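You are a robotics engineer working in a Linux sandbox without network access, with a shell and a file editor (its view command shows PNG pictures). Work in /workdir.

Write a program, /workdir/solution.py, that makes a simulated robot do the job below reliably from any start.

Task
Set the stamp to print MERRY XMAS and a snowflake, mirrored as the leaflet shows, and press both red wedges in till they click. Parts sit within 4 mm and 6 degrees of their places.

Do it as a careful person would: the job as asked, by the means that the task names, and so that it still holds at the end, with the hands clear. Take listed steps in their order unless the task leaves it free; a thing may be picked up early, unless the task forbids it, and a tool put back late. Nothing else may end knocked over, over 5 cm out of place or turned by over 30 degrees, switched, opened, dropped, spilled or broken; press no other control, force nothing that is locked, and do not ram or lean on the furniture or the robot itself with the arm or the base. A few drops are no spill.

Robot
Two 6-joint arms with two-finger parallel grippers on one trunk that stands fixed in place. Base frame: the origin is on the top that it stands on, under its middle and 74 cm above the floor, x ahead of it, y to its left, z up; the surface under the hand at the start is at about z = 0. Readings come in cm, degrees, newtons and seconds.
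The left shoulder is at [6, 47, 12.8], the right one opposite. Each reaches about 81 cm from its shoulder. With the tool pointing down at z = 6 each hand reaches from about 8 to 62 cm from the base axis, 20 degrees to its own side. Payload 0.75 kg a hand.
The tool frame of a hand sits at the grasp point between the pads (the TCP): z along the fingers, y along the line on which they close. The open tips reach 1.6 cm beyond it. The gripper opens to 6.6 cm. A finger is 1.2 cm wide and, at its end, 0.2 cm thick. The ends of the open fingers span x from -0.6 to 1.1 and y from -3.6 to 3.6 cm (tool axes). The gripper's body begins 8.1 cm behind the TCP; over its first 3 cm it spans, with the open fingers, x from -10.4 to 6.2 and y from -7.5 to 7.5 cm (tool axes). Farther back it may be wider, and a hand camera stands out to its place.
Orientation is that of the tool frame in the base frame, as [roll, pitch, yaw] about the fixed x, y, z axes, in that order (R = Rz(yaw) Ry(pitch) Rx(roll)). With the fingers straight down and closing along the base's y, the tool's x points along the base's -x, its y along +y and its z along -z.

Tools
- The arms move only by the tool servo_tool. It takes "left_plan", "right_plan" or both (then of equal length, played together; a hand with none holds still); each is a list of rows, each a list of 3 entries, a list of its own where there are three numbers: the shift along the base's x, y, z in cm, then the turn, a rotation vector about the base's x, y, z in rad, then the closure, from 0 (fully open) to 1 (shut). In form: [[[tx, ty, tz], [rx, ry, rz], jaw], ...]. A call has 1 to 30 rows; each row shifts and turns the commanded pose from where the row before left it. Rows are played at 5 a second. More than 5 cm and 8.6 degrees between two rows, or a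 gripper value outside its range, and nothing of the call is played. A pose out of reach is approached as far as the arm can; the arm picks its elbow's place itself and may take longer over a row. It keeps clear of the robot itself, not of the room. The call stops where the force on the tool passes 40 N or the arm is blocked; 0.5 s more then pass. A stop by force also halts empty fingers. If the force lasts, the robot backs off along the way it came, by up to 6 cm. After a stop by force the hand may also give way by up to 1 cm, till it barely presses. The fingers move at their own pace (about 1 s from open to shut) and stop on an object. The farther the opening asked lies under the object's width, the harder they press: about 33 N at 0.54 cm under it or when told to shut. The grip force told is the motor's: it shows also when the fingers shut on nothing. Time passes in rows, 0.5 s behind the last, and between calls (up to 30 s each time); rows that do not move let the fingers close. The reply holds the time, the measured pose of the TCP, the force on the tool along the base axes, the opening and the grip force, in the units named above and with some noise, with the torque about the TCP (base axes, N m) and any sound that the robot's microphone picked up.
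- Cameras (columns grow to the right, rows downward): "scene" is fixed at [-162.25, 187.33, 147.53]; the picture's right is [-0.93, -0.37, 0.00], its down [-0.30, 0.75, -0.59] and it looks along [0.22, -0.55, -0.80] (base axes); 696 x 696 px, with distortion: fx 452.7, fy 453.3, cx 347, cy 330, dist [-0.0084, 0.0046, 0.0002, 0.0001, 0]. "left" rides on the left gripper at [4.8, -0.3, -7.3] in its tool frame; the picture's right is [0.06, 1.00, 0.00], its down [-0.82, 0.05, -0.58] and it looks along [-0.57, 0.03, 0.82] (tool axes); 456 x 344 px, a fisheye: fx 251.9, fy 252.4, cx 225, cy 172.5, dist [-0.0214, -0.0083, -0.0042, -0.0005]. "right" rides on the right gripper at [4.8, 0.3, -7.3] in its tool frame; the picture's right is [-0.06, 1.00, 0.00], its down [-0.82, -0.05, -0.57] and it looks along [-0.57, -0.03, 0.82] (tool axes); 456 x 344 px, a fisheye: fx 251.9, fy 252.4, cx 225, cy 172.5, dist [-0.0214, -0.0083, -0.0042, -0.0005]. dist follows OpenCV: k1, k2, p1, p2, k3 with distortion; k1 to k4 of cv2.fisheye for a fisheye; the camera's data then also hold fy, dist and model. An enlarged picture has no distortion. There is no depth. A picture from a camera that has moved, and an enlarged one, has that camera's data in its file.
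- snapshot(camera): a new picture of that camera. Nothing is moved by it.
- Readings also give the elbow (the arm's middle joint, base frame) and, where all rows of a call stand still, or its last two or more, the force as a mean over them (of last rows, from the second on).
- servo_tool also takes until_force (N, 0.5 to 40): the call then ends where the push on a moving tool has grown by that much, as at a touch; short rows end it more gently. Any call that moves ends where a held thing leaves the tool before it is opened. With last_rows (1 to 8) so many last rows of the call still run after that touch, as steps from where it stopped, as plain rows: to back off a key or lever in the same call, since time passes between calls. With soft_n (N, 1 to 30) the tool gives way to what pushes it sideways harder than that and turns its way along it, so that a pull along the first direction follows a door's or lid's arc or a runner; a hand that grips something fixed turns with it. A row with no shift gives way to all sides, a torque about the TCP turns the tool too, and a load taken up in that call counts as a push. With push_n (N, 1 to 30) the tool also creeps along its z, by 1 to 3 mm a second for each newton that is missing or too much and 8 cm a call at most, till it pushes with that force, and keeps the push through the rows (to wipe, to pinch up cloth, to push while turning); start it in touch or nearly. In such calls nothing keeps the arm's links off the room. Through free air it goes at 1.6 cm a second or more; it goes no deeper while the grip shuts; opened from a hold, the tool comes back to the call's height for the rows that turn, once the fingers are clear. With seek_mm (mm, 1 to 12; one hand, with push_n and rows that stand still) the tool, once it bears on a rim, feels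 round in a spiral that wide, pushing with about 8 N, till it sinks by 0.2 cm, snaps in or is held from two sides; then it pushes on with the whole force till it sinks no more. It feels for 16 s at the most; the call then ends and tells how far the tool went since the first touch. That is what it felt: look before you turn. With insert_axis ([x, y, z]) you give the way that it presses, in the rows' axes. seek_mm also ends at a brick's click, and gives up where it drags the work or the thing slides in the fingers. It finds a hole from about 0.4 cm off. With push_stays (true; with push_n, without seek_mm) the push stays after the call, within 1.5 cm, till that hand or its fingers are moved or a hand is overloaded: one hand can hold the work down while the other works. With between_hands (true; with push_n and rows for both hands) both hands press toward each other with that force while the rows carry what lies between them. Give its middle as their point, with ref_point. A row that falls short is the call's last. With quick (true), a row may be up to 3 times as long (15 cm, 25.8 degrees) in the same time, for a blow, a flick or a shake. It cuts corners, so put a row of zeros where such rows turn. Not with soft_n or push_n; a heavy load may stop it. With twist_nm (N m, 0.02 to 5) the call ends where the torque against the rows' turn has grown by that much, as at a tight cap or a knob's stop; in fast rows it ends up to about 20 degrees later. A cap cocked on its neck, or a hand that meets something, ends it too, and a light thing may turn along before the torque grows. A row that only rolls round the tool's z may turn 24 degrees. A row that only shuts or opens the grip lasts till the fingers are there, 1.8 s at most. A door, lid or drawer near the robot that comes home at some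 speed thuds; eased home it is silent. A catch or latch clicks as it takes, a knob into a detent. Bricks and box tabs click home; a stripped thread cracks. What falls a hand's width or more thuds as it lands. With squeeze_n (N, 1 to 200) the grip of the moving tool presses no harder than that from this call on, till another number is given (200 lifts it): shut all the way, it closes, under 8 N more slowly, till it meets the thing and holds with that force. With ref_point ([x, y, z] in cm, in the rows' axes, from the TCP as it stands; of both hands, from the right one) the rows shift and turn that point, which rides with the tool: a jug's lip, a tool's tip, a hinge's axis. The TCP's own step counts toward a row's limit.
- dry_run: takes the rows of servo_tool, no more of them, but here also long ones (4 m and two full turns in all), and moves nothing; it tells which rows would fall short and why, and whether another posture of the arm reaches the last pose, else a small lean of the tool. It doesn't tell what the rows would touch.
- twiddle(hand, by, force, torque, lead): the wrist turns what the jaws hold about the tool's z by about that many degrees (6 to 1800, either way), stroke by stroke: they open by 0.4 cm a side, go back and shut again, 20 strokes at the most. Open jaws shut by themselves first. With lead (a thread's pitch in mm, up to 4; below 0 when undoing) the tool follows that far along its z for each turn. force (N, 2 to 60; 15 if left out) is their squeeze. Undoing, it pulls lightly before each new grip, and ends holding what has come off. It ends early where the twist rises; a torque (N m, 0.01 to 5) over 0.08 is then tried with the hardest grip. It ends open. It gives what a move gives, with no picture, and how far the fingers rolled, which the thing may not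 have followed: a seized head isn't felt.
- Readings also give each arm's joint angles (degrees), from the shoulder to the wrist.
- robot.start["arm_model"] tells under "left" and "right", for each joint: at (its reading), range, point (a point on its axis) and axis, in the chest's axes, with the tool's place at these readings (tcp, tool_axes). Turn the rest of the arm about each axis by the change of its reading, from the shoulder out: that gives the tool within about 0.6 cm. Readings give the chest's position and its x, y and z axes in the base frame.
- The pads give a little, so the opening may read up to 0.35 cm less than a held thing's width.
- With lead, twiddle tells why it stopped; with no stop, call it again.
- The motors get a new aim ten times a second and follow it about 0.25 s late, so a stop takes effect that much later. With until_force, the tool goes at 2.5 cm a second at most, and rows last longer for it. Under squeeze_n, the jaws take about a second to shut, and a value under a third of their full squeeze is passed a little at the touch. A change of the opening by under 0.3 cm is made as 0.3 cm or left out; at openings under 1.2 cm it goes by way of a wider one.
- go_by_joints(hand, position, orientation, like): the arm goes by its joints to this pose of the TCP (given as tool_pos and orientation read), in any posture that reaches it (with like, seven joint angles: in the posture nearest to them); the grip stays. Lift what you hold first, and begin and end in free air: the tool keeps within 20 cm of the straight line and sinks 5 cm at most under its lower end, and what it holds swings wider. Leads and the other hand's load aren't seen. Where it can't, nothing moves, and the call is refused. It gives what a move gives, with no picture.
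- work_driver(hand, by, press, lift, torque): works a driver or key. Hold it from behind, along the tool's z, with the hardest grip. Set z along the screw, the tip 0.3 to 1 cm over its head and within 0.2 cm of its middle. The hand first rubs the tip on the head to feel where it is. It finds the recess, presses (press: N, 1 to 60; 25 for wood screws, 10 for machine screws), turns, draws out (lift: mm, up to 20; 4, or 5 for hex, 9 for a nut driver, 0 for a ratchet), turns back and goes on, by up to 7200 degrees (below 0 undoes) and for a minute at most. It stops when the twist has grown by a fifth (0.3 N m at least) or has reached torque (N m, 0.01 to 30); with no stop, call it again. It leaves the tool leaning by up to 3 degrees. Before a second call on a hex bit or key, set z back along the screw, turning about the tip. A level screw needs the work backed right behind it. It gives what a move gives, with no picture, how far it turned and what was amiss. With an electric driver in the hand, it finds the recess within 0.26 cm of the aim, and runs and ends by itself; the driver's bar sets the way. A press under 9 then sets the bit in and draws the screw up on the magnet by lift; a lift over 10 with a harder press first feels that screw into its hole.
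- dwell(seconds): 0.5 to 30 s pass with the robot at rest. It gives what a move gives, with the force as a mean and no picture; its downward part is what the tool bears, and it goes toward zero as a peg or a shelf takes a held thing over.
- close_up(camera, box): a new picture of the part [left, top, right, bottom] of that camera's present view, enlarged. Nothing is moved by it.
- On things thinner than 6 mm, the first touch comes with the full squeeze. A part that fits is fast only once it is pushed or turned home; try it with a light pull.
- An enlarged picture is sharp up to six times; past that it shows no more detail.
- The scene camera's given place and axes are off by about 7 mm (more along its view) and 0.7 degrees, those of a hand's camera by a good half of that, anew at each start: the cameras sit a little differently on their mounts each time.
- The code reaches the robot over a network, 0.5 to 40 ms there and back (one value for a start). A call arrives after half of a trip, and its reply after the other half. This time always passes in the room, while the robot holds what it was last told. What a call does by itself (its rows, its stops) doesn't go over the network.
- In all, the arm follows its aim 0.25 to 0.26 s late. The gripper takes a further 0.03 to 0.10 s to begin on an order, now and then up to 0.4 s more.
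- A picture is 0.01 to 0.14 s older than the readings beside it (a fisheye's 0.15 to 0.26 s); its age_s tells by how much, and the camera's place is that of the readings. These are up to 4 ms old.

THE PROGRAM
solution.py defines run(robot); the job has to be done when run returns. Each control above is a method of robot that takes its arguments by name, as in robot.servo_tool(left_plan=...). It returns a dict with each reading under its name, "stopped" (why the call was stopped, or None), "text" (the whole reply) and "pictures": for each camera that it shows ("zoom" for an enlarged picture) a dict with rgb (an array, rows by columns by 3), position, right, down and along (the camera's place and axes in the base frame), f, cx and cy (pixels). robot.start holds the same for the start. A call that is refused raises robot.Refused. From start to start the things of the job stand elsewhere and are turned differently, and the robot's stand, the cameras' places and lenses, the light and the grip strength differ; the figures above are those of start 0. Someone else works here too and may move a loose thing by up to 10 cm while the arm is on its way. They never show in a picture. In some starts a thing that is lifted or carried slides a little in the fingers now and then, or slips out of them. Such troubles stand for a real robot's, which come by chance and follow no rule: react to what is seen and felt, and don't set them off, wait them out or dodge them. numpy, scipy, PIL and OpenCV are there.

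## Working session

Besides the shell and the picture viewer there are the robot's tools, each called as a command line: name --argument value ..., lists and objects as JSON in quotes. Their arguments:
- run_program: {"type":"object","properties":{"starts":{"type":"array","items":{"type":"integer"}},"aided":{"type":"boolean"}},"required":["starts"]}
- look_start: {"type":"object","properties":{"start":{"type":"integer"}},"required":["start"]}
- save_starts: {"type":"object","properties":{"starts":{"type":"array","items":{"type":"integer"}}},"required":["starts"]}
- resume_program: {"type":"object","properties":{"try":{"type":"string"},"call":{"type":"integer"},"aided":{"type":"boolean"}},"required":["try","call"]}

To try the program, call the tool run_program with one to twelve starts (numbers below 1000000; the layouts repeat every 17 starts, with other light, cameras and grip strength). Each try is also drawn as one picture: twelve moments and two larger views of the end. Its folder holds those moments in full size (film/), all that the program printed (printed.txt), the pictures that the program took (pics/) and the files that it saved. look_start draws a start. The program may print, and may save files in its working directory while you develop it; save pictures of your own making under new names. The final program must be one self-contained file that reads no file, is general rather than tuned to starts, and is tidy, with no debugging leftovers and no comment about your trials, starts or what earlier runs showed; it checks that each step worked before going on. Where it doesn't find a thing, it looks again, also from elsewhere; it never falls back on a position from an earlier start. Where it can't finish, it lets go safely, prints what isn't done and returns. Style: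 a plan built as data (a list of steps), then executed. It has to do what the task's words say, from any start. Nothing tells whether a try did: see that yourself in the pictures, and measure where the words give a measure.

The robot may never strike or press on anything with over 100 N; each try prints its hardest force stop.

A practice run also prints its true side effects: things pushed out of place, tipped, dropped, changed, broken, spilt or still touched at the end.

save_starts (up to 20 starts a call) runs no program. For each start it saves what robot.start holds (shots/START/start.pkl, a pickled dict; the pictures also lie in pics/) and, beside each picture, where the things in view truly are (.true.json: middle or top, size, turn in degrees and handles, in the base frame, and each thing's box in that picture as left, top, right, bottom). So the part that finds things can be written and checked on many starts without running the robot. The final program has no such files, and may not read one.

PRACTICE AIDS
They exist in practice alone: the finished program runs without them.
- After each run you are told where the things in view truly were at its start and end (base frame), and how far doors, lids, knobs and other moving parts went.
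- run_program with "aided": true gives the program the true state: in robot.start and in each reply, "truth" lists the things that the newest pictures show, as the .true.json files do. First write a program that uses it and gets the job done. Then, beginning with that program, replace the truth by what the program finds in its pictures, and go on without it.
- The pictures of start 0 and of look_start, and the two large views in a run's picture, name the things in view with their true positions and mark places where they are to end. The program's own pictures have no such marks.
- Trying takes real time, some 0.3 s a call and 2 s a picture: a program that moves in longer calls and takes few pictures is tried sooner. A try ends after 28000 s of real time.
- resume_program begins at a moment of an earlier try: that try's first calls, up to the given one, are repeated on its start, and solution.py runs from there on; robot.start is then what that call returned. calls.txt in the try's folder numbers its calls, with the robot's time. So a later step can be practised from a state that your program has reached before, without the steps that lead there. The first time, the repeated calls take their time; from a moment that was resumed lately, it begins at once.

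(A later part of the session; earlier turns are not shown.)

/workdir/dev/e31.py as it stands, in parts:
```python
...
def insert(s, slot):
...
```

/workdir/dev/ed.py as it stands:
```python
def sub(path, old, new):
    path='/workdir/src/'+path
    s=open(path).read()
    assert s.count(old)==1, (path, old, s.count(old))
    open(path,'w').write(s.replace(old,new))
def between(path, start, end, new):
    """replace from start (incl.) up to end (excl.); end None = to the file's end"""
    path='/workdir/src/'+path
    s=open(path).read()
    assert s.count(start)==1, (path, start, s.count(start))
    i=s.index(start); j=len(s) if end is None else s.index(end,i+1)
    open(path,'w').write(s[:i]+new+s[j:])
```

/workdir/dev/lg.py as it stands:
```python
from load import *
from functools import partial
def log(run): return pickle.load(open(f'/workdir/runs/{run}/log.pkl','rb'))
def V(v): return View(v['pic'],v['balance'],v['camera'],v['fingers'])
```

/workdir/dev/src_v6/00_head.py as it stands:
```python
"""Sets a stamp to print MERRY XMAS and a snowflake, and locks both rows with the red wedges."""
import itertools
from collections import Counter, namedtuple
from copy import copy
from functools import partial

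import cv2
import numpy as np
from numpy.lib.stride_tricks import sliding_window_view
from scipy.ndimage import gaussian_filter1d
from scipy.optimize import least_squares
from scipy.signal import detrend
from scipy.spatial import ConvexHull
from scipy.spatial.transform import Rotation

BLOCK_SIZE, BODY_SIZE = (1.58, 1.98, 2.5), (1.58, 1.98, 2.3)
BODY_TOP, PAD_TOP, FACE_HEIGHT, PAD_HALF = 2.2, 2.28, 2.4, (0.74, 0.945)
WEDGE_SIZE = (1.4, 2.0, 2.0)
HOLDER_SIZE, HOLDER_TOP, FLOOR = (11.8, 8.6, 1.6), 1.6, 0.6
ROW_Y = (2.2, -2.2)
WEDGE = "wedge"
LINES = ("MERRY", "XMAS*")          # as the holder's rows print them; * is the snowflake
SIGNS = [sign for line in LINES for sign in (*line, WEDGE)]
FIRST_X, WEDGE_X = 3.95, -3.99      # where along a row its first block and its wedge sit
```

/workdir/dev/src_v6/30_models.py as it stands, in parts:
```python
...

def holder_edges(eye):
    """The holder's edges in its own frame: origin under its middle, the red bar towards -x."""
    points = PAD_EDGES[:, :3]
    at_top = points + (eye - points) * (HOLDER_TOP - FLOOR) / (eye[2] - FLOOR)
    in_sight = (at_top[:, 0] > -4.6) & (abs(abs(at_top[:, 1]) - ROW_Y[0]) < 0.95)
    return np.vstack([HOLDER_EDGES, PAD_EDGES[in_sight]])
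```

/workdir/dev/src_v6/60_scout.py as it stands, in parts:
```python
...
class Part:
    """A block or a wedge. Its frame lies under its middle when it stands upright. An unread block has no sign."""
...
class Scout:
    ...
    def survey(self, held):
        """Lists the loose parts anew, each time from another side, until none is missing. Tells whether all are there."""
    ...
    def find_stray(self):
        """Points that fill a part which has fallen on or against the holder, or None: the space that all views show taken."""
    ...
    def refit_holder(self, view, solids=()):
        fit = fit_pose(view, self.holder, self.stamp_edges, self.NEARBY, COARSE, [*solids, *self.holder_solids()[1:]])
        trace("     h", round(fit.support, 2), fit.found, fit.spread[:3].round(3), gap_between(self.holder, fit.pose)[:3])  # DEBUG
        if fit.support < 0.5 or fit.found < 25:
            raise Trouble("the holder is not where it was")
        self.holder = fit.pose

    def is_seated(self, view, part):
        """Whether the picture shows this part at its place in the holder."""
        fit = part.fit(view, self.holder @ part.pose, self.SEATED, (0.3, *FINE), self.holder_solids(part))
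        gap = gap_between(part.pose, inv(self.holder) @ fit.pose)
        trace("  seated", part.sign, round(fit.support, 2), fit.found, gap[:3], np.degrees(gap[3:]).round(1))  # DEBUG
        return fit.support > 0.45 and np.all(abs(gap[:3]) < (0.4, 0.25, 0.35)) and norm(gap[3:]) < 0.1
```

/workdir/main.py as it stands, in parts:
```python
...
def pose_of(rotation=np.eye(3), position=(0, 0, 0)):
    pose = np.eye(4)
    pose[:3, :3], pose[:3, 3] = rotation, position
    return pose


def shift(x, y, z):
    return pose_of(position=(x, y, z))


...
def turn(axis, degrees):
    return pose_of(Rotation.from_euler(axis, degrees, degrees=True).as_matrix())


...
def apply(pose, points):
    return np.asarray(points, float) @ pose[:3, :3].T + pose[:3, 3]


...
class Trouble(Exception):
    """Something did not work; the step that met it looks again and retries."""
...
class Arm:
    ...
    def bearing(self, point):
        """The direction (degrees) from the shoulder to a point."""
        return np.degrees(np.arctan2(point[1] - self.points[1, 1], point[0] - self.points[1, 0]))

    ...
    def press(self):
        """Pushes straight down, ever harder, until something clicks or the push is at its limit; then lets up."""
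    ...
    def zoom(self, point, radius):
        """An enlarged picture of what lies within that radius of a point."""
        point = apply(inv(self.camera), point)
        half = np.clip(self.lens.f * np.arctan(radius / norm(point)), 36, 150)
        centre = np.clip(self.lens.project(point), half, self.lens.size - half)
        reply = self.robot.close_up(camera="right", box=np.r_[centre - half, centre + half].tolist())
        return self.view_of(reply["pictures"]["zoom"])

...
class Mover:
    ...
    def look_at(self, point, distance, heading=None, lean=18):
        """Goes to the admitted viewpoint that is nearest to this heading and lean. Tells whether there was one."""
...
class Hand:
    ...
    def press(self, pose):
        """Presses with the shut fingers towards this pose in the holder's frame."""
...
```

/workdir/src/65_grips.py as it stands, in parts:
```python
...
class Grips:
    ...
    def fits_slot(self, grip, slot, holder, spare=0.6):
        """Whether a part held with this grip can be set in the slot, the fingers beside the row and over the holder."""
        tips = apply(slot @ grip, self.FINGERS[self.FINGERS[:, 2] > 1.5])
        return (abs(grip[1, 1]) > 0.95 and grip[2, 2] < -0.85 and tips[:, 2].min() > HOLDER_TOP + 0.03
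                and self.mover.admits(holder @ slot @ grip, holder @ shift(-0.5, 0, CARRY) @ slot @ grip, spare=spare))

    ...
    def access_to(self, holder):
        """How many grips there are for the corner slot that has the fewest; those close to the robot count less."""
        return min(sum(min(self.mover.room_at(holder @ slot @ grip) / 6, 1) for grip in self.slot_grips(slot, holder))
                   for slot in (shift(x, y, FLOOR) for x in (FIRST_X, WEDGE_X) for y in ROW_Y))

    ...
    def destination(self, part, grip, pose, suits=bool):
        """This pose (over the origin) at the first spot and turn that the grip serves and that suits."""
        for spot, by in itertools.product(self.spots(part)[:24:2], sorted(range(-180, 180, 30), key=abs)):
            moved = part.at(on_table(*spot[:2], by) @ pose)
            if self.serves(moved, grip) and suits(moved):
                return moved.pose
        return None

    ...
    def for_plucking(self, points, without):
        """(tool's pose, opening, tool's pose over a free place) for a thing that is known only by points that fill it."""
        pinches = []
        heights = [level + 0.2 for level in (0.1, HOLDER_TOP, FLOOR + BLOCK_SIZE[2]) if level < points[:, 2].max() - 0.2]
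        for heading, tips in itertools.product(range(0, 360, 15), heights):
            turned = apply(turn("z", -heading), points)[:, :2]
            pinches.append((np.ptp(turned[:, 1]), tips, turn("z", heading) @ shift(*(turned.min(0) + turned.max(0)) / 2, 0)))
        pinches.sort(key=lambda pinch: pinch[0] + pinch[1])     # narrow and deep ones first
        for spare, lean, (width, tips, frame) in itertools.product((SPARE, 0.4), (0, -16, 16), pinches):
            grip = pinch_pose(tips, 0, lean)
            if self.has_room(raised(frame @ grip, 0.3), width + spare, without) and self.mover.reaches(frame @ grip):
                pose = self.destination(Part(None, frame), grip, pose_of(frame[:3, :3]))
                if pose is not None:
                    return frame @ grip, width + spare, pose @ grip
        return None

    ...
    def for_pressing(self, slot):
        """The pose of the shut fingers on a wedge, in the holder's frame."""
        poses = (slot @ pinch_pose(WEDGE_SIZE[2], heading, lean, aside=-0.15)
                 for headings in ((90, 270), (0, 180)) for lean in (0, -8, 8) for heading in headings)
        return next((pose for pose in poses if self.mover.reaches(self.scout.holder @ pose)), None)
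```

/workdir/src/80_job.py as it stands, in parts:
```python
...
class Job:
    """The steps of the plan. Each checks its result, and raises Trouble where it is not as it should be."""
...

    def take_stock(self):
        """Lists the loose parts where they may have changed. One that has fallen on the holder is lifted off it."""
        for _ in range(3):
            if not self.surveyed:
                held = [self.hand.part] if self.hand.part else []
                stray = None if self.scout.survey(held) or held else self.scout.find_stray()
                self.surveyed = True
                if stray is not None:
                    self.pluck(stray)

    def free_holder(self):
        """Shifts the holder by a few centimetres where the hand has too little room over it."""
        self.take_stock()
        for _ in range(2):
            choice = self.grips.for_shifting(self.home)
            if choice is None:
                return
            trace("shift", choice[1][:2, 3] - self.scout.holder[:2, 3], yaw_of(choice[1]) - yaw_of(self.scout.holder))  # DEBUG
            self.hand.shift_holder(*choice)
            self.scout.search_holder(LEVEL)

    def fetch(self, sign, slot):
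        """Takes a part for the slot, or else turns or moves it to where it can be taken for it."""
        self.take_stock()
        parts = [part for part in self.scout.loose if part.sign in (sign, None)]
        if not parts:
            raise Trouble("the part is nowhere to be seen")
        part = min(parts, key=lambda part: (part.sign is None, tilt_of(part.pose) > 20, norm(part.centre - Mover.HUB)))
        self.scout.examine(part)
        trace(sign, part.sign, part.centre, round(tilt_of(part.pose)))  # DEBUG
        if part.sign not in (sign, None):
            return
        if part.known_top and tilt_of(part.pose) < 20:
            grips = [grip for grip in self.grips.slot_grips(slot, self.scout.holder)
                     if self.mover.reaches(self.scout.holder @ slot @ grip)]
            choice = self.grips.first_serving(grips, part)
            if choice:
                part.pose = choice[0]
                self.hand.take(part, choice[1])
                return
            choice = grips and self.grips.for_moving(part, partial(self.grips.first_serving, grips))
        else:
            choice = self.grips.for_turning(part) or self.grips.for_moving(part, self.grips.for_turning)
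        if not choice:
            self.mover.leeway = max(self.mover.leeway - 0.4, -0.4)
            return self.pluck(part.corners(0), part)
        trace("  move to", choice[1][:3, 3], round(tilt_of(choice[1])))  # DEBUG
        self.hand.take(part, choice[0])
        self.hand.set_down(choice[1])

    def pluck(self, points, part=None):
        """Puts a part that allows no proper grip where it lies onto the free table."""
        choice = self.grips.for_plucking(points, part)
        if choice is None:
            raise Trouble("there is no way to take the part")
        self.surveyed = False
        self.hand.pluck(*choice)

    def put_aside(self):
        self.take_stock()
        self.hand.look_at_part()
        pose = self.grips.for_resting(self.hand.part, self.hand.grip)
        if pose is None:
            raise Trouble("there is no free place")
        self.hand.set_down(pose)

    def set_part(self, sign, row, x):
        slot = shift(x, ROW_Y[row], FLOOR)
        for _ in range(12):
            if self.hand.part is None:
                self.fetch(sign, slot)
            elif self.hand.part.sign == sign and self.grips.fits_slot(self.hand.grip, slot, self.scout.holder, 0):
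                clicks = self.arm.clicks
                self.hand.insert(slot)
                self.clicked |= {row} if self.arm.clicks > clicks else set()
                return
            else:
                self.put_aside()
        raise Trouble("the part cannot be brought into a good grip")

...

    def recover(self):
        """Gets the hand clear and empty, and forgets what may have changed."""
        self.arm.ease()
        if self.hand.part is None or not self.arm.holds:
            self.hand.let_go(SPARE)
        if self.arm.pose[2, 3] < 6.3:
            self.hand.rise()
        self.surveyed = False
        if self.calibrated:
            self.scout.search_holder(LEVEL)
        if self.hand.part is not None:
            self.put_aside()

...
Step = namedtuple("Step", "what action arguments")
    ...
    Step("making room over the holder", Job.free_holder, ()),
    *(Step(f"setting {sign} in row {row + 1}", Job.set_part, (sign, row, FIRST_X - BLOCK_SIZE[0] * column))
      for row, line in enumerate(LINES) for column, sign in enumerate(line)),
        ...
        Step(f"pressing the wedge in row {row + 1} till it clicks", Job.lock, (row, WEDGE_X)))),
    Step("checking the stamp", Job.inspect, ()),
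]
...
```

View /workdir/dev/a.png

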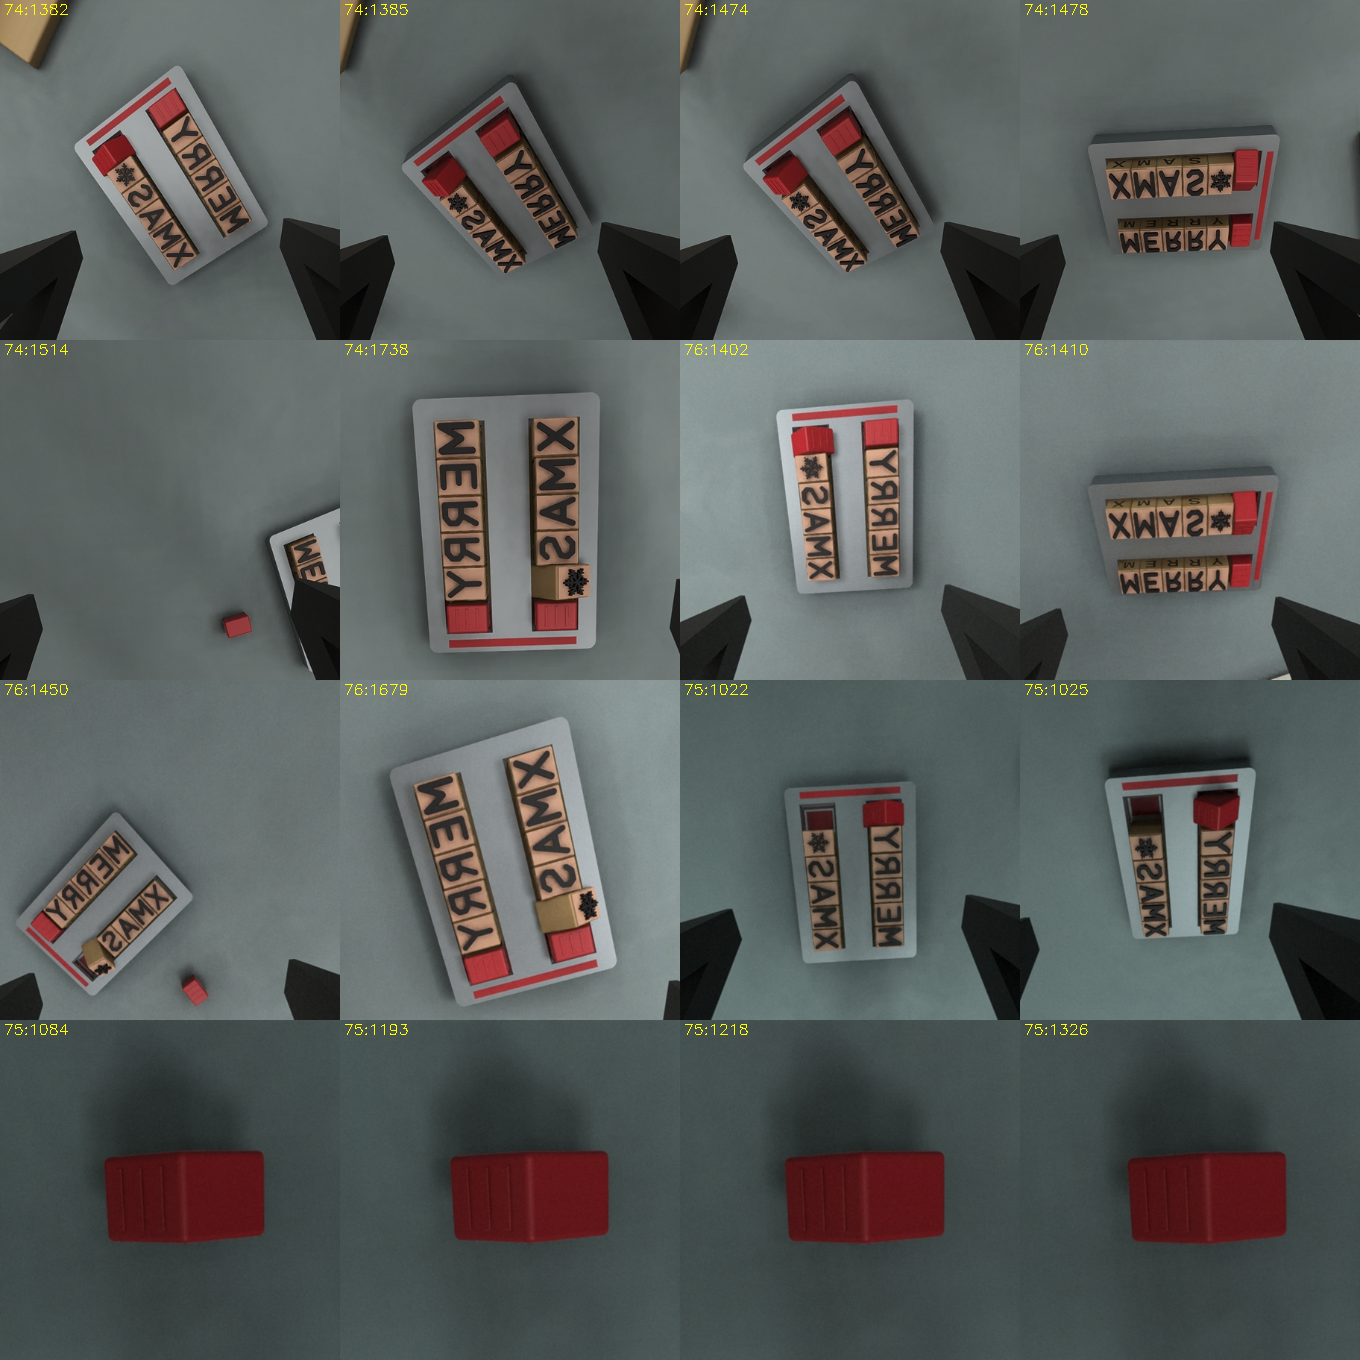

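```bash
cd /workdir && python3 - <<'E'
import sys; sys.path.insert(0,'dev')
from ed import *
sub('00_head.py','''SIGNS = [sign for line in LINES for sign in (*line, WEDGE)]
FIRST_X, WEDGE_X = 3.95, -3.99      # where along a row its first block and its wedge sit
''','''ROWS = [(*line, WEDGE) for line in LINES]
SIGNS = [sign for row in ROWS for sign in row]
FIRST_X, WEDGE_X = 3.95, -3.99      # where along a row its first block and its wedge sit
''')
sub('60_scout.py','''    def is_seated(self, view, part):''','''    def row(self, row):
        """The parts in a row of the holder, in their order."""
        return [part for part in self.placed if part.pose[1, 3] == ROW_Y[row]]

    def unseated(self):
        """The blocks that were set in the holder but that no view shows at their places."""
        centre, doubtful = apply(self.holder, (0, 0, HOLDER_TOP)), [part for part in self.placed if part.sign != WEDGE]
        for by in (0, 90, -90, 180):
            if doubtful and self.mover.look_at(centre, 28, self.arm.bearing(centre) + by):
                view = self.arm.zoom(centre, 7.5)
                self.refit_holder(view)
                doubtful = [part for part in doubtful if not self.is_seated(view, part)]
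        return doubtful

    def is_seated(self, view, part):''')
sub('65_grips.py','''        """(tool's pose, opening, tool's pose over a free place) for a thing that is known only by points that fill it."""
''','''        """(tool's pose, opening, tool's pose over a free place) for a thing that is known only by points that fill it.

        The thing is set down a little askew, so that it does not stay balanced on an edge.
        """
''')
sub('65_grips.py','''pose = self.destination(Part(None, frame), grip, pose_of(frame[:3, :3]))''','''pose = self.destination(Part(None, frame), grip, pose_of(frame[:3, :3]) @ turn("x", 12))''')
between('80_job.py','    def take_stock(self):','    def free_holder(self):','''    def take_stock(self):
        """Lists the loose parts where they may have changed. One that lies amiss on the holder is lifted off it."""
        for _ in range(4):
            if not self.surveyed:
                held = [self.hand.part] if self.hand.part else []
                in_order = self.scout.survey(held) and (held or not self.strike_off_unseated())
                stray = None if in_order or held else self.scout.find_stray()
                self.surveyed = True
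                if stray is not None:
                    self.pluck(stray)

    def strike_off_unseated(self):
        """Counts a row that is not yet locked as empty from the first block on that is amiss. Tells whether one was."""
        unseated, count = self.scout.unseated(), len(self.scout.placed)
        for row in set(range(len(ROWS))) - self.clicked:
            for part in itertools.dropwhile(lambda part: part not in unseated, self.scout.row(row)):
                self.scout.placed.remove(part)
        return len(self.scout.placed) < count

''')
sub('80_job.py','''        """Takes a part for the slot, or else turns or moves it to where it can be taken for it."""
        self.take_stock()
''','''        """Takes a part for the slot, or else turns or moves it to where it can be taken for it."""
''')
between('80_job.py','    def set_part(self, sign, row, x):','    def recover(self):','''    def fill(self, row, count):
        """Sets parts until the row holds that many."""
        for _ in range(20):
            self.take_stock()
            column = len(self.scout.row(row))
            if column >= count:
                return
            sign, slot = ROWS[row][column], slot_of(row, column)
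            if self.hand.part is None:
                self.fetch(sign, slot)
            elif self.hand.part.sign == sign and self.grips.fits_slot(self.hand.grip, slot, self.scout.holder, 0):
                clicks = self.arm.clicks
                self.hand.insert(slot)
                self.clicked |= {row} if sign == WEDGE and self.arm.clicks > clicks else set()
            else:
                self.put_aside()
        raise Trouble("the part cannot be brought into a good grip")

    def check_blocks(self):
        if self.strike_off_unseated():
            self.surveyed = False

    def lock(self, row):
        self.fill(row, len(ROWS[row]))
        if row not in self.clicked:
            pose, clicks = self.grips.for_pressing(self.scout.row(row)[-1].pose), self.arm.clicks
            if pose is not None:
                self.hand.press(pose)
            if self.arm.clicks == clicks:
                raise Trouble("the wedge does not click")
            self.clicked.add(row)

    def inspect(self):
        if self.scout.unseated():
            raise Trouble("not every block sits in its place")

''')
between('80_job.py','    *(Step(f"setting {sign} in row','    Step("checking the stamp"','''    *(Step(f"setting {sign} in row {row + 1}", Job.fill, (row, column + 1))
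      for row, line in enumerate(LINES) for column, sign in enumerate(line)),
    Step("checking the blocks", Job.check_blocks, ()),
    *(step for row, signs in enumerate(ROWS) for step in (
        Step(f"setting the wedge in row {row + 1}", Job.fill, (row, len(signs))),
        Step(f"pressing the wedge in row {row + 1} till it clicks", Job.lock, (row,)))),
''')
sub('30_models.py','''def holder_edges(eye):''','''def slot_of(row, column):
    """The place of a part in the holder's frame."""
    return shift(WEDGE_X if ROWS[row][column] == WEDGE else FIRST_X - BLOCK_SIZE[0] * column, ROW_Y[row], FLOOR)


def holder_edges(eye):''')
sub('65_grips.py','''for slot in (shift(x, y, FLOOR) for x in (FIRST_X, WEDGE_X) for y in ROW_Y))''','''for slot in (slot_of(row, column) for row in range(len(ROWS)) for column in (0, -1)))''')
E
cat src/80_job.py | sed -n 25,125p; dev/build.sh dev/e31.py
```

```text
        for y in (-25, -40, -10):
            leaflet = find_leaflet(self.arm.snapshot()) if self.mover.look_at((42, y, 0), 30, 0, 6) else None
            if leaflet is not None:
                self.mover.leaflet, self.mover.margin, self.calibrated = leaflet, 0.6, True
                self.home = self.scout.holder
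                return
        raise Trouble("the leaflet is nowhere to be seen")

    def take_stock(self):
        """Lists the loose parts where they may have changed. One that lies amiss on the holder is lifted off it."""
        for _ in range(4):
            if not self.surveyed:
                held = [self.hand.part] if self.hand.part else []
                in_order = self.scout.survey(held) and (held or not self.strike_off_unseated())
                stray = None if in_order or held else self.scout.find_stray()
                self.surveyed = True
                if stray is not None:
                    self.pluck(stray)

    def strike_off_unseated(self):
        """Counts a row that is not yet locked as empty from the first block on that is amiss. Tells whether one was."""
        unseated, count = self.scout.unseated(), len(self.scout.placed)
        for row in set(range(len(ROWS))) - self.clicked:
            for part in itertools.dropwhile(lambda part: part not in unseated, self.scout.row(row)):
                self.scout.placed.remove(part)
        return len(self.scout.placed) < count

    def free_holder(self):
        """Shifts the holder by a few centimetres where the hand has too little room over it."""
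        self.take_stock()
        for _ in range(2):
            choice = self.grips.for_shifting(self.home)
            if choice is None:
                return
            trace("shift", choice[1][:2, 3] - self.scout.holder[:2, 3], yaw_of(choice[1]) - yaw_of(self.scout.holder))  # DEBUG
            self.hand.shift_holder(*choice)
            self.scout.search_holder(LEVEL)

    def fetch(self, sign, slot):
        """Takes a part for the slot, or else turns or moves it to where it can be taken for it."""
        parts = [part for part in self.scout.loose if part.sign in (sign, None)]
        if not parts:
            raise Trouble("the part is nowhere to be seen")
        part = min(parts, key=lambda part: (part.sign is None, tilt_of(part.pose) > 20, norm(part.centre - Mover.HUB)))
        self.scout.examine(part)
        trace(sign, part.sign, part.centre, round(tilt_of(part.pose)))  # DEBUG
        if part.sign not in (sign, None):
            return
        if part.known_top and tilt_of(part.pose) < 20:
            grips = [grip for grip in self.grips.slot_grips(slot, self.scout.holder)
                     if self.mover.reaches(self.scout.holder @ slot @ grip)]
            choice = self.grips.first_serving(grips, part)
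            if choice:
                part.pose = choice[0]
                self.hand.take(part, choice[1])
                return
            choice = grips and self.grips.for_moving(part, partial(self.grips.first_serving, grips))
        else:
            choice = self.grips.for_turning(part) or self.grips.for_moving(part, self.grips.for_turning)
        if not choice:
            self.mover.leeway = max(self.mover.leeway - 0.4, -0.4)
            return self.pluck(part.corners(0), part)
        trace("  move to", choice[1][:3, 3], round(tilt_of(choice[1])))  # DEBUG
        self.hand.take(part, choice[0])
        self.hand.set_down(choice[1])

    def pluck(self, points, part=None):
        """Puts a part that allows no proper grip where it lies onto the free table."""
        choice = self.grips.for_plucking(points, part)
        if choice is None:
            raise Trouble("there is no way to take the part")
        self.surveyed = False
        self.hand.pluck(*choice)

    def put_aside(self):
        self.take_stock()
        self.hand.look_at_part()
        pose = self.grips.for_resting(self.hand.part, self.hand.grip)
        if pose is None:
            raise Trouble("there is no free place")
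        self.hand.set_down(pose)

    def fill(self, row, count):
        """Sets parts until the row holds that many."""
        for _ in range(20):
            self.take_stock()
            column = len(self.scout.row(row))
            if column >= count:
                return
            sign, slot = ROWS[row][column], slot_of(row, column)
            if self.hand.part is None:
                self.fetch(sign, slot)
            elif self.hand.part.sign == sign and self.grips.fits_slot(self.hand.grip, slot, self.scout.holder, 0):
                clicks = self.arm.clicks
                self.hand.insert(slot)
                self.clicked |= {row} if sign == WEDGE and self.arm.clicks > clicks else set()
            else:
                self.put_aside()
        raise Trouble("the part cannot be brought into a good grip")

    def check_blocks(self):
1788 main.py
```

```bash
cd /workdir && python3 - <<'E'
import sys; sys.path.insert(0,'dev')
from ed import *
sub('60_scout.py','''    def unseated(self):
        """The blocks that were set in the holder but that no view shows at their places."""
        centre, doubtful = apply(self.holder, (0, 0, HOLDER_TOP)), [part for part in self.placed if part.sign != WEDGE]
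        for by in (0, 90, -90, 180):
            if doubtful and self.mover.look_at(centre, 28, self.arm.bearing(centre) + by):
                view = self.arm.zoom(centre, 7.5)
                self.refit_holder(view)
                doubtful = [part for part in doubtful if not self.is_seated(view, part)]
        return doubtful
''','''    def unseated(self, parts):
        """Those of these parts in the holder that no view shows at their places."""
        centre = apply(self.holder, (0, 0, HOLDER_TOP))
        for by in (0, 90, -90, 180):
            if parts and self.mover.look_at(centre, 28, self.arm.bearing(centre) + by):
                view = self.arm.zoom(centre, 7.5)
                self.refit_holder(view)
                parts = [part for part in parts if not self.is_seated(view, part)]
        return parts
''')
between('80_job.py','    def strike_off_unseated(self):','    def free_holder(self):','''    def strike_off_unseated(self):
        """Counts a row that is not yet locked as empty from the first part on that is amiss. Tells whether one was."""
        rows = [self.scout.row(row) for row in range(len(ROWS)) if row not in self.clicked]
        unseated = self.scout.unseated(sum(rows, []))
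        for row in rows:
            for part in itertools.dropwhile(lambda part: part not in unseated, row):
                self.scout.placed.remove(part)
        return bool(unseated)

''')
sub('80_job.py','''        if self.scout.unseated():
''','''        if self.scout.unseated([part for part in self.scout.placed if part.sign != WEDGE]):
''')
E
dev/build.sh dev/e31.py; cat dev/ck.py
```

```text
1789 main.py
"""ck.py RUN : judge each try of a run from its log (aided) and list troubles"""
import sys,glob,re; sys.path.insert(0,'/workdir/dev')
from lg import *
for d in sorted(glob.glob(f'/workdir/runs/{sys.argv[1]}_start*'),key=lambda d:int(d.split('start')[1])):
    t=open(d+'/trace.txt').read(); n=int(d.split('start')[1])
    print(n,n%17,'OK ' if 'set and locked' in t else 'BAD', re.findall(r'time \S+ calls \d+',t), 'caught',t.count('caught'),'slid',t.count('slid?'),'moves',t.count('move to'),'presses',t.count(' press '),'troubles',t.count('While'))
```

run_program --starts '[74,75,76,78,79,80]' --aided true

```text
start 74: the program ran to its end; ended at 1663 s after 1362 calls; force stops 0; side effects: none; picture: runs/030_start74/film.png
truly, at the start (base frame, cm): type holder middle [20.1, -9.2, 0.8], turned -112.0 degrees; letter m block middle [32.1, -22.6, 1.3], turned -8.0 degrees; letter e block middle [46.8, -28.8, 1.3], turned -20.0 degrees; letter r block middle [38.3, -22.9, 1.3], turned -100.0 degrees; letter r block middle [41.3, -42.2, 1.3], turned -44.0 degrees; letter y block middle [21.7, -19.9, 1.3], turned -86.0 degrees; letter x block middle [44.6, -12.5, 1.3], turned 18.0 degrees; letter m block middle [41.6, -31.8, 1.3], turned 126.0 degrees; letter a block middle [27.1, -26.4, 1.3], turned 105.0 degrees; letter s block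 middle [30.8, -18.7, 1.3], turned -20.0 degrees; snowflake block middle [32.1, -40.5, 1.3], turned -32.0 degrees; red wedge middle [47.7, -24.5, 0.7], turned 140.0 degrees; red wedge middle [33.5, -1.0, 0.7], turned 134.0 degrees; gold joy topper middle [25.5, 9.0, 2.5], turned -90.0 degrees; thick burgundy tag middle [40.5, 5.7, 2.3], turned -90.0 degrees; burgundy trimmings board middle [34.0, 9.0, 1.1], turned -90.0 degrees
truly, at the end (base frame, cm): type holder middle [20.2, -9.4, 0.8], turned -115.0 degrees; letter m block middle [20.6, -13.9, 1.9], turned -115.0 degrees; letter e block middle [21.2, -12.5, 1.9], turned -115.0 degrees; letter r block middle [21.9, -11.0, 1.9], turned -115.0 degrees; letter r block middle [22.5, -9.6, 1.9], turned -115.0 degrees; letter y block middle [23.2, -8.1, 1.9], turned -115.0 degrees; letter x block middle [16.5, -12.1, 1.9], turned -115.0 degrees; letter m block middle [17.2, -10.6, 1.9], turned -115.0 degrees; letter a block middle [17.8, -9.2, 1.9], turned -115.0 degrees; letter s block middle [18.5, -7.8, 1.9], turned 65.0 degrees; snowflake block middle [19.2, -6.3, 1.9], turned 65.0 degrees; red wedge middle [23.9, -6.6, 1.7], turned 65.0 degrees; red wedge middle [19.9, -4.8, 1.7], turned -114.0 degrees; rainbow trimmings board middle [34.0, 46.0, 1.1], turned -90.0 degrees; thick rainbow tag middle [40.5, 49.3, 2.3], turned -90.0 degrees; sample card middle [43.5, 27.5, 0.5], turned -90.0 degrees
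DROP R groove call 184
While setting R in row 1: a part has slipped out.
   at call 186
DROP Y groove call 407
While setting Y in row 1: a part has slipped out.
   at call 409
DROP wedge groove call 933
While setting the wedge in row 1: a part has slipped out.
   at call 935
DROP wedge groove call 1178
While setting the wedge in row 2: a part has slipped out.
   at call 1180
The stamp is set and locked.
time 1662.9 calls 1362 pics 378 cpu 92

start 75: the program ran to its end; ended at 1596 s after 1406 calls; force stops 0; side effects: none; picture: runs/030_start75/film.png
truly, at the start (base frame, cm): type holder middle [27.1, -35.1, 0.8], turned 101.0 degrees; letter m block middle [12.3, -21.9, 1.3], turned 173.0 degrees; letter e block middle [26.6, -5.4, 1.3], turned -56.0 degrees; letter r block middle [8.2, -29.4, 1.3], turned 155.0 degrees; letter r block middle [36.7, -42.2, 1.3], turned 172.0 degrees; letter y block middle [43.3, -39.5, 1.3], turned -41.0 degrees; letter x block middle [32.5, -18.5, 1.3], turned 29.0 degrees; letter m block middle [43.3, -56.2, 1.3], turned 124.0 degrees; letter a block middle [26.3, -24.9, 1.3], turned -70.0 degrees; letter s block middle [34.8, -11.6, 1.3], turned 146.0 degrees; snowflake block middle [25.0, -46.0, 1.3], turned 66.0 degrees; red wedge middle [17.0, -21.2, 0.7], turned -47.0 degrees; red wedge middle [41.7, -25.3, 0.7], turned -9.0 degrees; thick rainbow tag middle [40.5, 49.3, 2.3], turned -90.0 degrees; rainbow trimmings board middle [34.0, 46.0, 1.1], turned -90.0 degrees; sample card middle [43.5, 27.5, 0.5], turned -90.0 degrees
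truly, at the end (base frame, cm): type holder middle [27.1, -35.1, 0.8], turned 101.0 degrees; letter m block middle [24.2, -31.6, 1.9], turned 101.0 degrees; letter e block middle [24.5, -33.2, 1.9], turned 101.0 degrees; letter r block middle [25.1, -36.3, 1.9], turned 101.0 degrees; letter r block middle [24.8, -34.7, 1.9], turned 101.0 degrees; letter y block middle [25.4, -37.8, 1.9], turned 101.0 degrees; letter x block middle [28.5, -30.8, 1.9], turned 101.0 degrees; letter m block middle [28.8, -32.3, 1.9], turned 101.0 degrees; letter a block middle [29.1, -33.9, 1.9], turned 101.0 degrees; letter s block middle [29.5, -35.4, 1.9], turned 101.0 degrees; snowflake block middle [29.8, -36.9, 1.9], turned 101.0 degrees; red wedge middle [30.1, -38.6, 1.7], turned -78.0 degrees; red wedge middle [25.8, -39.5, 1.7], turned -79.0 degrees; thick rainbow tag middle [40.5, 49.3, 2.3], turned -90.0 degrees; rainbow trimmings board middle [34.0, 46.0, 1.1], turned -90.0 degrees; sample card middle [43.5, 27.5, 0.5], turned -90.0 degrees
DROP Y holder call 245
While setting Y in row 1: a part has slipped out.
   at call 247
DROP A holder call 537
While setting A in row 2: a part has slipped out.
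   at call 539
DROP wedge groove call 983
While setting the wedge in row 1: a part has slipped out.
   at call 985
DROP wedge holder call 1267
While setting the wedge in row 2: a part has slipped out.
   at call 1269
The stamp is set and locked.
time 1596.3 calls 1406 pics 388 cpu 88

start 76: the program ran to its end; ended at 2129 s after 1727 calls; force stops 0; side effects: none; picture: runs/030_start76/film.png
truly, at the start (base frame, cm): type holder middle [31.7, -17.9, 0.8], turned -120.0 degrees; letter m block middle [29.8, -48.8, 1.3], turned -119.0 degrees; letter e block middle [40.1, -38.0, 1.3], turned -36.0 degrees; letter r block middle [19.1, -1.7, 1.3], turned 159.0 degrees; letter r block middle [22.1, -21.4, 1.3], turned -130.0 degrees; letter y block middle [14.7, -27.5, 1.3], turned 30.0 degrees; letter x block middle [43.3, -18.5, 1.3], turned -7.0 degrees; letter m block middle [31.8, -32.4, 1.3], turned -54.0 degrees; letter a block middle [14.0, -14.0, 1.3], turned 85.0 degrees; letter s block middle [44.7, -10.7, 1.3], turned 89.0 degrees; snowflake block middle [17.4, -36.4, 1.3], turned 53.0 degrees; red wedge middle [25.6, -3.1, 0.7], turned 98.0 degrees; red wedge middle [33.5, -39.3, 0.7], turned 40.0 degrees; gold joy topper middle [25.5, 9.0, 2.5], turned -90.0 degrees; thick burgundy tag middle [40.5, 5.7, 2.3], turned -90.0 degrees; burgundy trimmings board middle [34.0, 9.0, 1.1], turned -90.0 degrees
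truly, at the end (base frame, cm): type holder middle [31.6, -17.9, 0.8], turned -120.0 degrees; letter m block middle [31.6, -22.5, 1.9], turned -120.0 degrees; letter e block middle [32.4, -21.1, 1.9], turned -120.0 degrees; letter r block middle [33.9, -18.3, 1.9], turned -120.0 degrees; letter r block middle [33.1, -19.7, 1.9], turned -120.0 degrees; letter y block middle [34.7, -17.0, 1.9], turned -120.0 degrees; letter x block middle [27.7, -20.3, 1.9], turned 60.0 degrees; letter m block middle [28.5, -18.9, 1.9], turned -120.0 degrees; letter a block middle [29.3, -17.5, 1.9], turned -120.0 degrees; letter s block middle [30.1, -16.2, 1.9], turned -120.0 degrees; snowflake block middle [30.9, -14.8, 1.9], turned 60.0 degrees; red wedge middle [31.7, -13.3, 1.7], turned 60.0 degrees; red wedge middle [35.5, -15.5, 1.7], turned -119.0 degrees; rainbow trimmings board middle [34.0, 46.0, 1.1], turned -90.0 degrees; thick rainbow tag middle [40.5, 49.3, 2.3], turned -90.0 degrees; sample card middle [43.5, 27.5, 0.5], turned -90.0 degrees
DROP M groove call 83
While setting M in row 1: a part has slipped out.
   at call 85
DROP Y groove call 424
While setting Y in row 1: a part has slipped out.
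   at call 426
While setting X in row 2: stopped in row 6 (right hand): the held thing left the tool.
   at call 725
DROP S groove call 1002
While setting S in row 2: a part has slipped out.
   at call 1004
DROP * groove call 1190
While setting * in row 2: a part has slipped out.
   at call 1192
DROP wedge groove call 1553
While setting the wedge in row 2: a part has slipped out.
   at call 1555
The stamp is set and locked.
time 2128.8 calls 1727 pics 469 cpu 118

start 78: the program ran to its end; ended at 2372 s after 1878 calls; force stops 0; side effects: none; picture: runs/030_start78/film.png
truly, at the start (base frame, cm): type holder middle [30.9, -24.3, 0.8], turned -85.0 degrees; letter m block middle [38.7, -13.6, 1.3], turned 164.0 degrees; letter e block middle [43.0, -13.3, 1.3], turned -95.0 degrees; letter r block middle [31.2, -34.1, 1.3], turned 4.0 degrees; letter r block middle [43.2, -21.4, 1.3], turned -121.0 degrees; letter y block middle [17.9, -15.7, 1.3], turned -107.0 degrees; letter x block middle [21.3, -23.5, 1.3], turned -166.0 degrees; letter m block middle [37.9, -38.9, 1.3], turned 81.0 degrees; letter a block middle [20.9, -30.2, 1.3], turned -68.0 degrees; letter s block middle [32.2, -9.1, 1.3], turned -122.0 degrees; snowflake block middle [16.2, -35.8, 1.3], turned 5.0 degrees; red wedge middle [42.4, -31.4, 0.7], turned -110.0 degrees; red wedge middle [28.2, -13.6, 0.7], turned 144.0 degrees; thick rainbow tag middle [40.5, 49.3, 2.3], turned -90.0 degrees; rainbow trimmings board middle [34.0, 46.0, 1.1], turned -90.0 degrees; sample card middle [43.5, 27.5, 0.5], turned -90.0 degrees
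truly, at the end (base frame, cm): type holder middle [30.9, -24.3, 0.8], turned -88.0 degrees; letter m block middle [28.8, -26.7, 1.9], turned -88.0 degrees; letter e block middle [33.2, -26.7, 1.9], turned -88.0 degrees; letter r block middle [33.1, -23.5, 1.9], turned -88.0 degrees; letter r block middle [33.1, -25.1, 1.9], turned -88.0 degrees; letter y block middle [33.0, -21.9, 1.9], turned -88.0 degrees; letter x block middle [28.8, -28.3, 1.9], turned 92.0 degrees; letter m block middle [33.2, -28.2, 1.9], turned -88.0 degrees; letter a block middle [28.8, -25.2, 1.9], turned -88.0 degrees; letter s block middle [28.7, -23.6, 1.9], turned 92.0 degrees; snowflake block middle [28.6, -22.0, 1.9], turned 92.0 degrees; red wedge middle [28.6, -20.4, 1.7], turned -88.0 degrees; red wedge middle [33.0, -20.2, 1.7], turned 92.0 degrees; thick rainbow tag middle [40.5, 49.3, 2.3], turned -90.0 degrees; rainbow trimmings board middle [34.0, 46.0, 1.1], turned -90.0 degrees; sample card middle [43.5, 27.5, 0.5], turned -90.0 degrees
DROP R holder call 161
While setting R in row 1: a part has slipped out.
   at call 163
DROP R groove call 327
While setting R in row 1: a part has slipped out.
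   at call 329
DROP Y holder call 581
While setting Y in row 1: a part has slipped out.
   at call 583
DROP M groove call 832
While setting M in row 2: a part has slipped out.
   at call 834
DROP * holder call 1174
While setting * in row 2: a part has slipped out.
   at call 1176
DROP wedge holder call 1394
While setting the wedge in row 1: a part has slipped out.
   at call 1396
DROP wedge groove call 1606
While setting the wedge in row 2: a part has slipped out.
   at call 1608
The stamp is set and locked.
time 2372.0 calls 1878 pics 509 cpu 135

start 79: the program ran to its end; ended at 1648 s after 1386 calls; force stops 0; side effects: none; picture: runs/030_start79/film.png
truly, at the start (base frame, cm): type holder middle [30.6, -16.5, 0.8], turned 84.0 degrees; letter m block middle [33.0, -2.1, 1.3], turned 133.0 degrees; letter e block middle [41.1, -15.0, 1.3], turned -127.0 degrees; letter r block middle [24.3, -31.7, 1.3], turned 140.0 degrees; letter r block middle [34.4, -30.7, 1.3], turned -43.0 degrees; letter y block middle [16.7, -18.1, 1.3], turned -172.0 degrees; letter x block middle [16.6, -7.2, 1.3], turned -19.0 degrees; letter m block middle [39.7, -34.2, 1.3], turned 136.0 degrees; letter a block middle [38.4, -1.6, 1.3], turned 64.0 degrees; letter s block middle [28.3, -2.7, 1.3], turned 69.0 degrees; snowflake block middle [23.9, -26.6, 1.3], turned 133.0 degrees; red wedge middle [28.1, -45.7, 0.7], turned 114.0 degrees; red wedge middle [42.4, -20.6, 0.7], turned 35.0 degrees; thick rainbow tag middle [40.5, 49.3, 2.3], turned -90.0 degrees; rainbow trimmings board middle [34.0, 46.0, 1.1], turned -90.0 degrees; sample card middle [43.5, 27.5, 0.5], turned -90.0 degrees
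truly, at the end (base frame, cm): type holder middle [30.6, -16.5, 0.8], turned 84.0 degrees; letter m block middle [33.0, -14.3, 1.9], turned 84.0 degrees; letter e block middle [28.6, -13.8, 1.9], turned 84.0 degrees; letter r block middle [28.5, -15.4, 1.9], turned 84.0 degrees; letter r block middle [28.3, -17.0, 1.9], turned 84.0 degrees; letter y block middle [28.2, -18.5, 1.9], turned 84.0 degrees; letter x block middle [33.2, -12.7, 1.9], turned -96.0 degrees; letter m block middle [28.8, -12.3, 1.9], turned 84.0 degrees; letter a block middle [32.8, -15.9, 1.9], turned 84.0 degrees; letter s block middle [32.7, -17.4, 1.9], turned 83.0 degrees; snowflake block middle [32.5, -19.1, 1.9], turned 84.0 degrees; red wedge middle [27.9, -20.2, 1.7], turned 83.0 degrees; red wedge middle [32.3, -20.7, 1.7], turned 84.0 degrees; thick rainbow tag middle [40.5, 49.3, 2.3], turned -90.0 degrees; rainbow trimmings board middle [34.0, 46.0, 1.1], turned -90.0 degrees; sample card middle [43.5, 27.5, 0.5], turned -90.0 degrees
DROP E holder call 119
While setting E in row 1: a part has slipped out.
   at call 121
DROP Y groove call 385
While setting Y in row 1: a part has slipped out.
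   at call 387
While setting the wedge in row 1: a part is not where it was.
   at call 844
DROP wedge groove call 968
While setting the wedge in row 1: a part has slipped out.
   at call 970
DROP wedge holder call 1241
While setting the wedge in row 2: a part has slipped out.
   at call 1243
The stamp is set and locked.
time 1647.8 calls 1386 pics 378 cpu 86

start 80: the program ran to its end; ended at 1920 s after 1540 calls; force stops 0; side effects: none; picture: runs/030_start80/film.png
truly, at the start (base frame, cm): type holder middle [32.2, -37.0, 0.8], turned -97.0 degrees; letter m block middle [34.6, -8.8, 1.3], turned 119.0 degrees; letter e block middle [20.3, -12.7, 1.3], turned -127.0 degrees; letter r block middle [23.6, -6.7, 1.3], turned 8.0 degrees; letter r block middle [36.0, -22.1, 1.3], turned 10.0 degrees; letter y block middle [45.0, -39.9, 1.3], turned -25.0 degrees; letter x block middle [40.9, -21.1, 1.3], turned 69.0 degrees; letter m block middle [40.8, -41.4, 1.3], turned -159.0 degrees; letter a block middle [47.9, -30.0, 1.3], turned 134.0 degrees; letter s block middle [19.3, -30.8, 1.3], turned 47.0 degrees; snowflake block middle [39.6, -27.6, 1.3], turned 22.0 degrees; red wedge middle [30.9, -22.5, 0.7], turned 91.0 degrees; red wedge middle [32.6, -2.3, 0.7], turned -64.0 degrees; thick rainbow tag middle [40.5, 49.3, 2.3], turned -90.0 degrees; rainbow trimmings board middle [34.0, 46.0, 1.1], turned -90.0 degrees; sample card middle [43.5, 27.5, 0.5], turned -90.0 degrees
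truly, at the end (base frame, cm): type holder middle [32.2, -37.0, 0.8], turned -97.0 degrees; letter m block middle [33.9, -41.2, 1.9], turned -97.0 degrees; letter e block middle [34.0, -39.6, 1.9], turned -97.0 degrees; letter r block middle [34.4, -36.4, 1.9], turned -97.0 degrees; letter r block middle [34.2, -38.0, 1.9], turned -97.0 degrees; letter y block middle [34.6, -34.9, 1.9], turned -97.0 degrees; letter x block middle [29.5, -40.7, 1.9], turned -97.0 degrees; letter m block middle [29.7, -39.1, 1.9], turned -97.0 degrees; letter a block middle [29.9, -37.6, 1.9], turned -97.0 degrees; letter s block middle [30.0, -36.0, 1.9], turned -97.0 degrees; snowflake block middle [30.2, -34.4, 1.9], turned -97.0 degrees; red wedge middle [34.8, -33.2, 1.7], turned -97.0 degrees; red wedge middle [30.5, -32.7, 1.7], turned 83.0 degrees; thick rainbow tag middle [40.5, 49.3, 2.3], turned -90.0 degrees; rainbow trimmings board middle [34.0, 46.0, 1.1], turned -90.0 degrees; sample card middle [43.5, 27.5, 0.5], turned -90.0 degrees
DROP M groove call 79
While setting M in row 1: a part has slipped out.
   at call 81
DROP X holder call 457
While setting X in row 2: a part has slipped out.
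   at call 459
While setting X in row 2: stopped in row 7 (right hand): the held thing left the tool.
   at call 643
DROP wedge holder call 1144
While setting the wedge in row 1: a part has slipped out.
   at call 1146
DROP wedge holder call 1416
While setting the wedge in row 2: a part has slipped out.
   at call 1418
The stamp is set and locked.
time 1920.3 calls 1540 pics 408 cpu 81
```

```bash
cd /workdir && python3 dev/ck.py 030; for s in 74 75 76 78 79 80; do echo == $s; grep -E "stray|pluck|DROP|seated . 0\.[0-4]" runs/030_start$s/trace.txt | cut -c1-70 | awk '{printf "%s | ", $0} END {print ""}' | sed 's/  */ /g; s/\[[^]]*\]//g'; done
```

```text
74 6 OK  ['time 1662.9 calls 1362'] caught 0 slid 1 moves 4 presses 10 troubles 4
75 7 OK  ['time 1596.3 calls 1406'] caught 3 slid 2 moves 7 presses 7 troubles 4
76 8 OK  ['time 2128.8 calls 1727'] caught 0 slid 0 moves 7 presses 6 troubles 6
78 10 OK  ['time 2372.0 calls 1878'] caught 1 slid 3 moves 7 presses 5 troubles 7
79 11 OK  ['time 1647.8 calls 1386'] caught 0 slid 0 moves 9 presses 7 troubles 5
80 12 OK  ['time 1920.3 calls 1540'] caught 1 slid 3 moves 12 presses 8 troubles 5
== 74
DROP R groove call 184 | 267 stray 336 251   | 278 pluck 1.95 3.4 3.237996387480005 0.04453920504682573 | DROP Y groove call 407 | 487 stray 556 525   | 494 pluck 2.88 3.4 3.9588667765010848 0.04872558722485865 | DROP wedge groove call 933 | 1011 stray 385 326   | 1021 pluck 2.1 3.4 3.5198021818625223 0.03548299051889058 | DROP wedge groove call 1178 | 1261 stray 357 342   | 1268 pluck 2.16 3.4 3.4685942640928844 0.05655489094989499 | 
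== 75
DROP Y holder call 245 | 325 stray 670 623   | 333 pluck 1.88 3.4 3.1978505750768194 0.000289196017840118 | DROP A holder call 537 | 616 stray 525 421   | 623 pluck 2.88 3.4 3.6832454146288094 0.019251774359277312 | DROP wedge groove call 983 | 1061 stray 718 638   | 1068 pluck 1.96 3.4 3.9237130255971437 0.0019900712312199316 | DROP wedge holder call 1267 | 
== 76
DROP M groove call 83 | 165 stray 517 440   | 172 pluck 1.46 3.4 2.866872480236963 -0.001438317232708587 | DROP Y groove call 424 | 504 stray 568 539   | 512 pluck 2.86 3.4 3.860115626919429 0.021658189670877733 | DROP S groove call 1002 | 1082 stray 345 277   | 1089 pluck 1.88 3.4 3.114389631318643 0.02916779414456757 | DROP * groove call 1190 | 1268 stray 613 523   | 1275 pluck 2.81 3.4 3.860302420518336 0.044089676250287965 | DROP wedge groove call 1553 | 1635 stray 293 293   | 1645 pluck 1.88 3.4 3.3523640421493455 0.02734055016641281 | 
== 78
DROP R holder call 161 | DROP R groove call 327 | 403 stray 530 510   | 410 pluck 3.14 3.4 3.89601152076226 0.0019342401080841975 | DROP Y holder call 581 | 662 stray 586 516   | 668 pluck 1.46 3.4 2.8324369033697825 0.02293928296542668 | DROP M groove call 832 | 910 stray 385 306   | 916 pluck 1.92 3.4 3.252943681564427 0.05598469924649755 | DROP * holder call 1174 | 1250 stray 583 526   | 1259 pluck 1.88 3.4 3.4199375560223175 0.0445699038316127 | DROP wedge holder call 1394 | DROP wedge groove call 1606 | 1682 stray 376 362   | 1690 pluck 1.94 3.4 3.7845666685089356 0.035926707285416366 | 1718 seated M 0.21 18   | 1718 seated * 0.33 20   | 1721 seated M 0.21 18   | 1721 seated * 0.3 18   | 1725 seated * 0.26 16   | 1729 seated * 0.3 18   | 1745 stray 424 410   | 1753 pluck 1.88 3.4 3.158463863961464 0.03134370055150158 | 1777 seated M 0.2 17   | 1780 seated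 M 0.2 17   | 
== 79
DROP E holder call 119 | 201 stray 502 451   | 209 pluck 2.39 3.4 3.703776490727597 -0.05567287802193712 | DROP Y groove call 385 | 464 stray 494 457   | 471 pluck 2.89 3.4 3.9364391659003304 -0.028938764437235167 | DROP wedge groove call 968 | 1047 stray 568 504   | 1054 pluck 2.28 3.4 3.413510748444486 -0.03725499471796697 | DROP wedge holder call 1241 | 
== 80
DROP M groove call 79 | 160 stray 498 436   | 171 pluck 1.47 3.4 2.9386242880000624 -0.005576548341826292 | DROP X holder call 457 | 535 stray 499 434   | 541 pluck 1.46 3.4 2.903261619679205 -0.022811423307359403 | DROP wedge holder call 1144 | DROP wedge holder call 1416 | 
```

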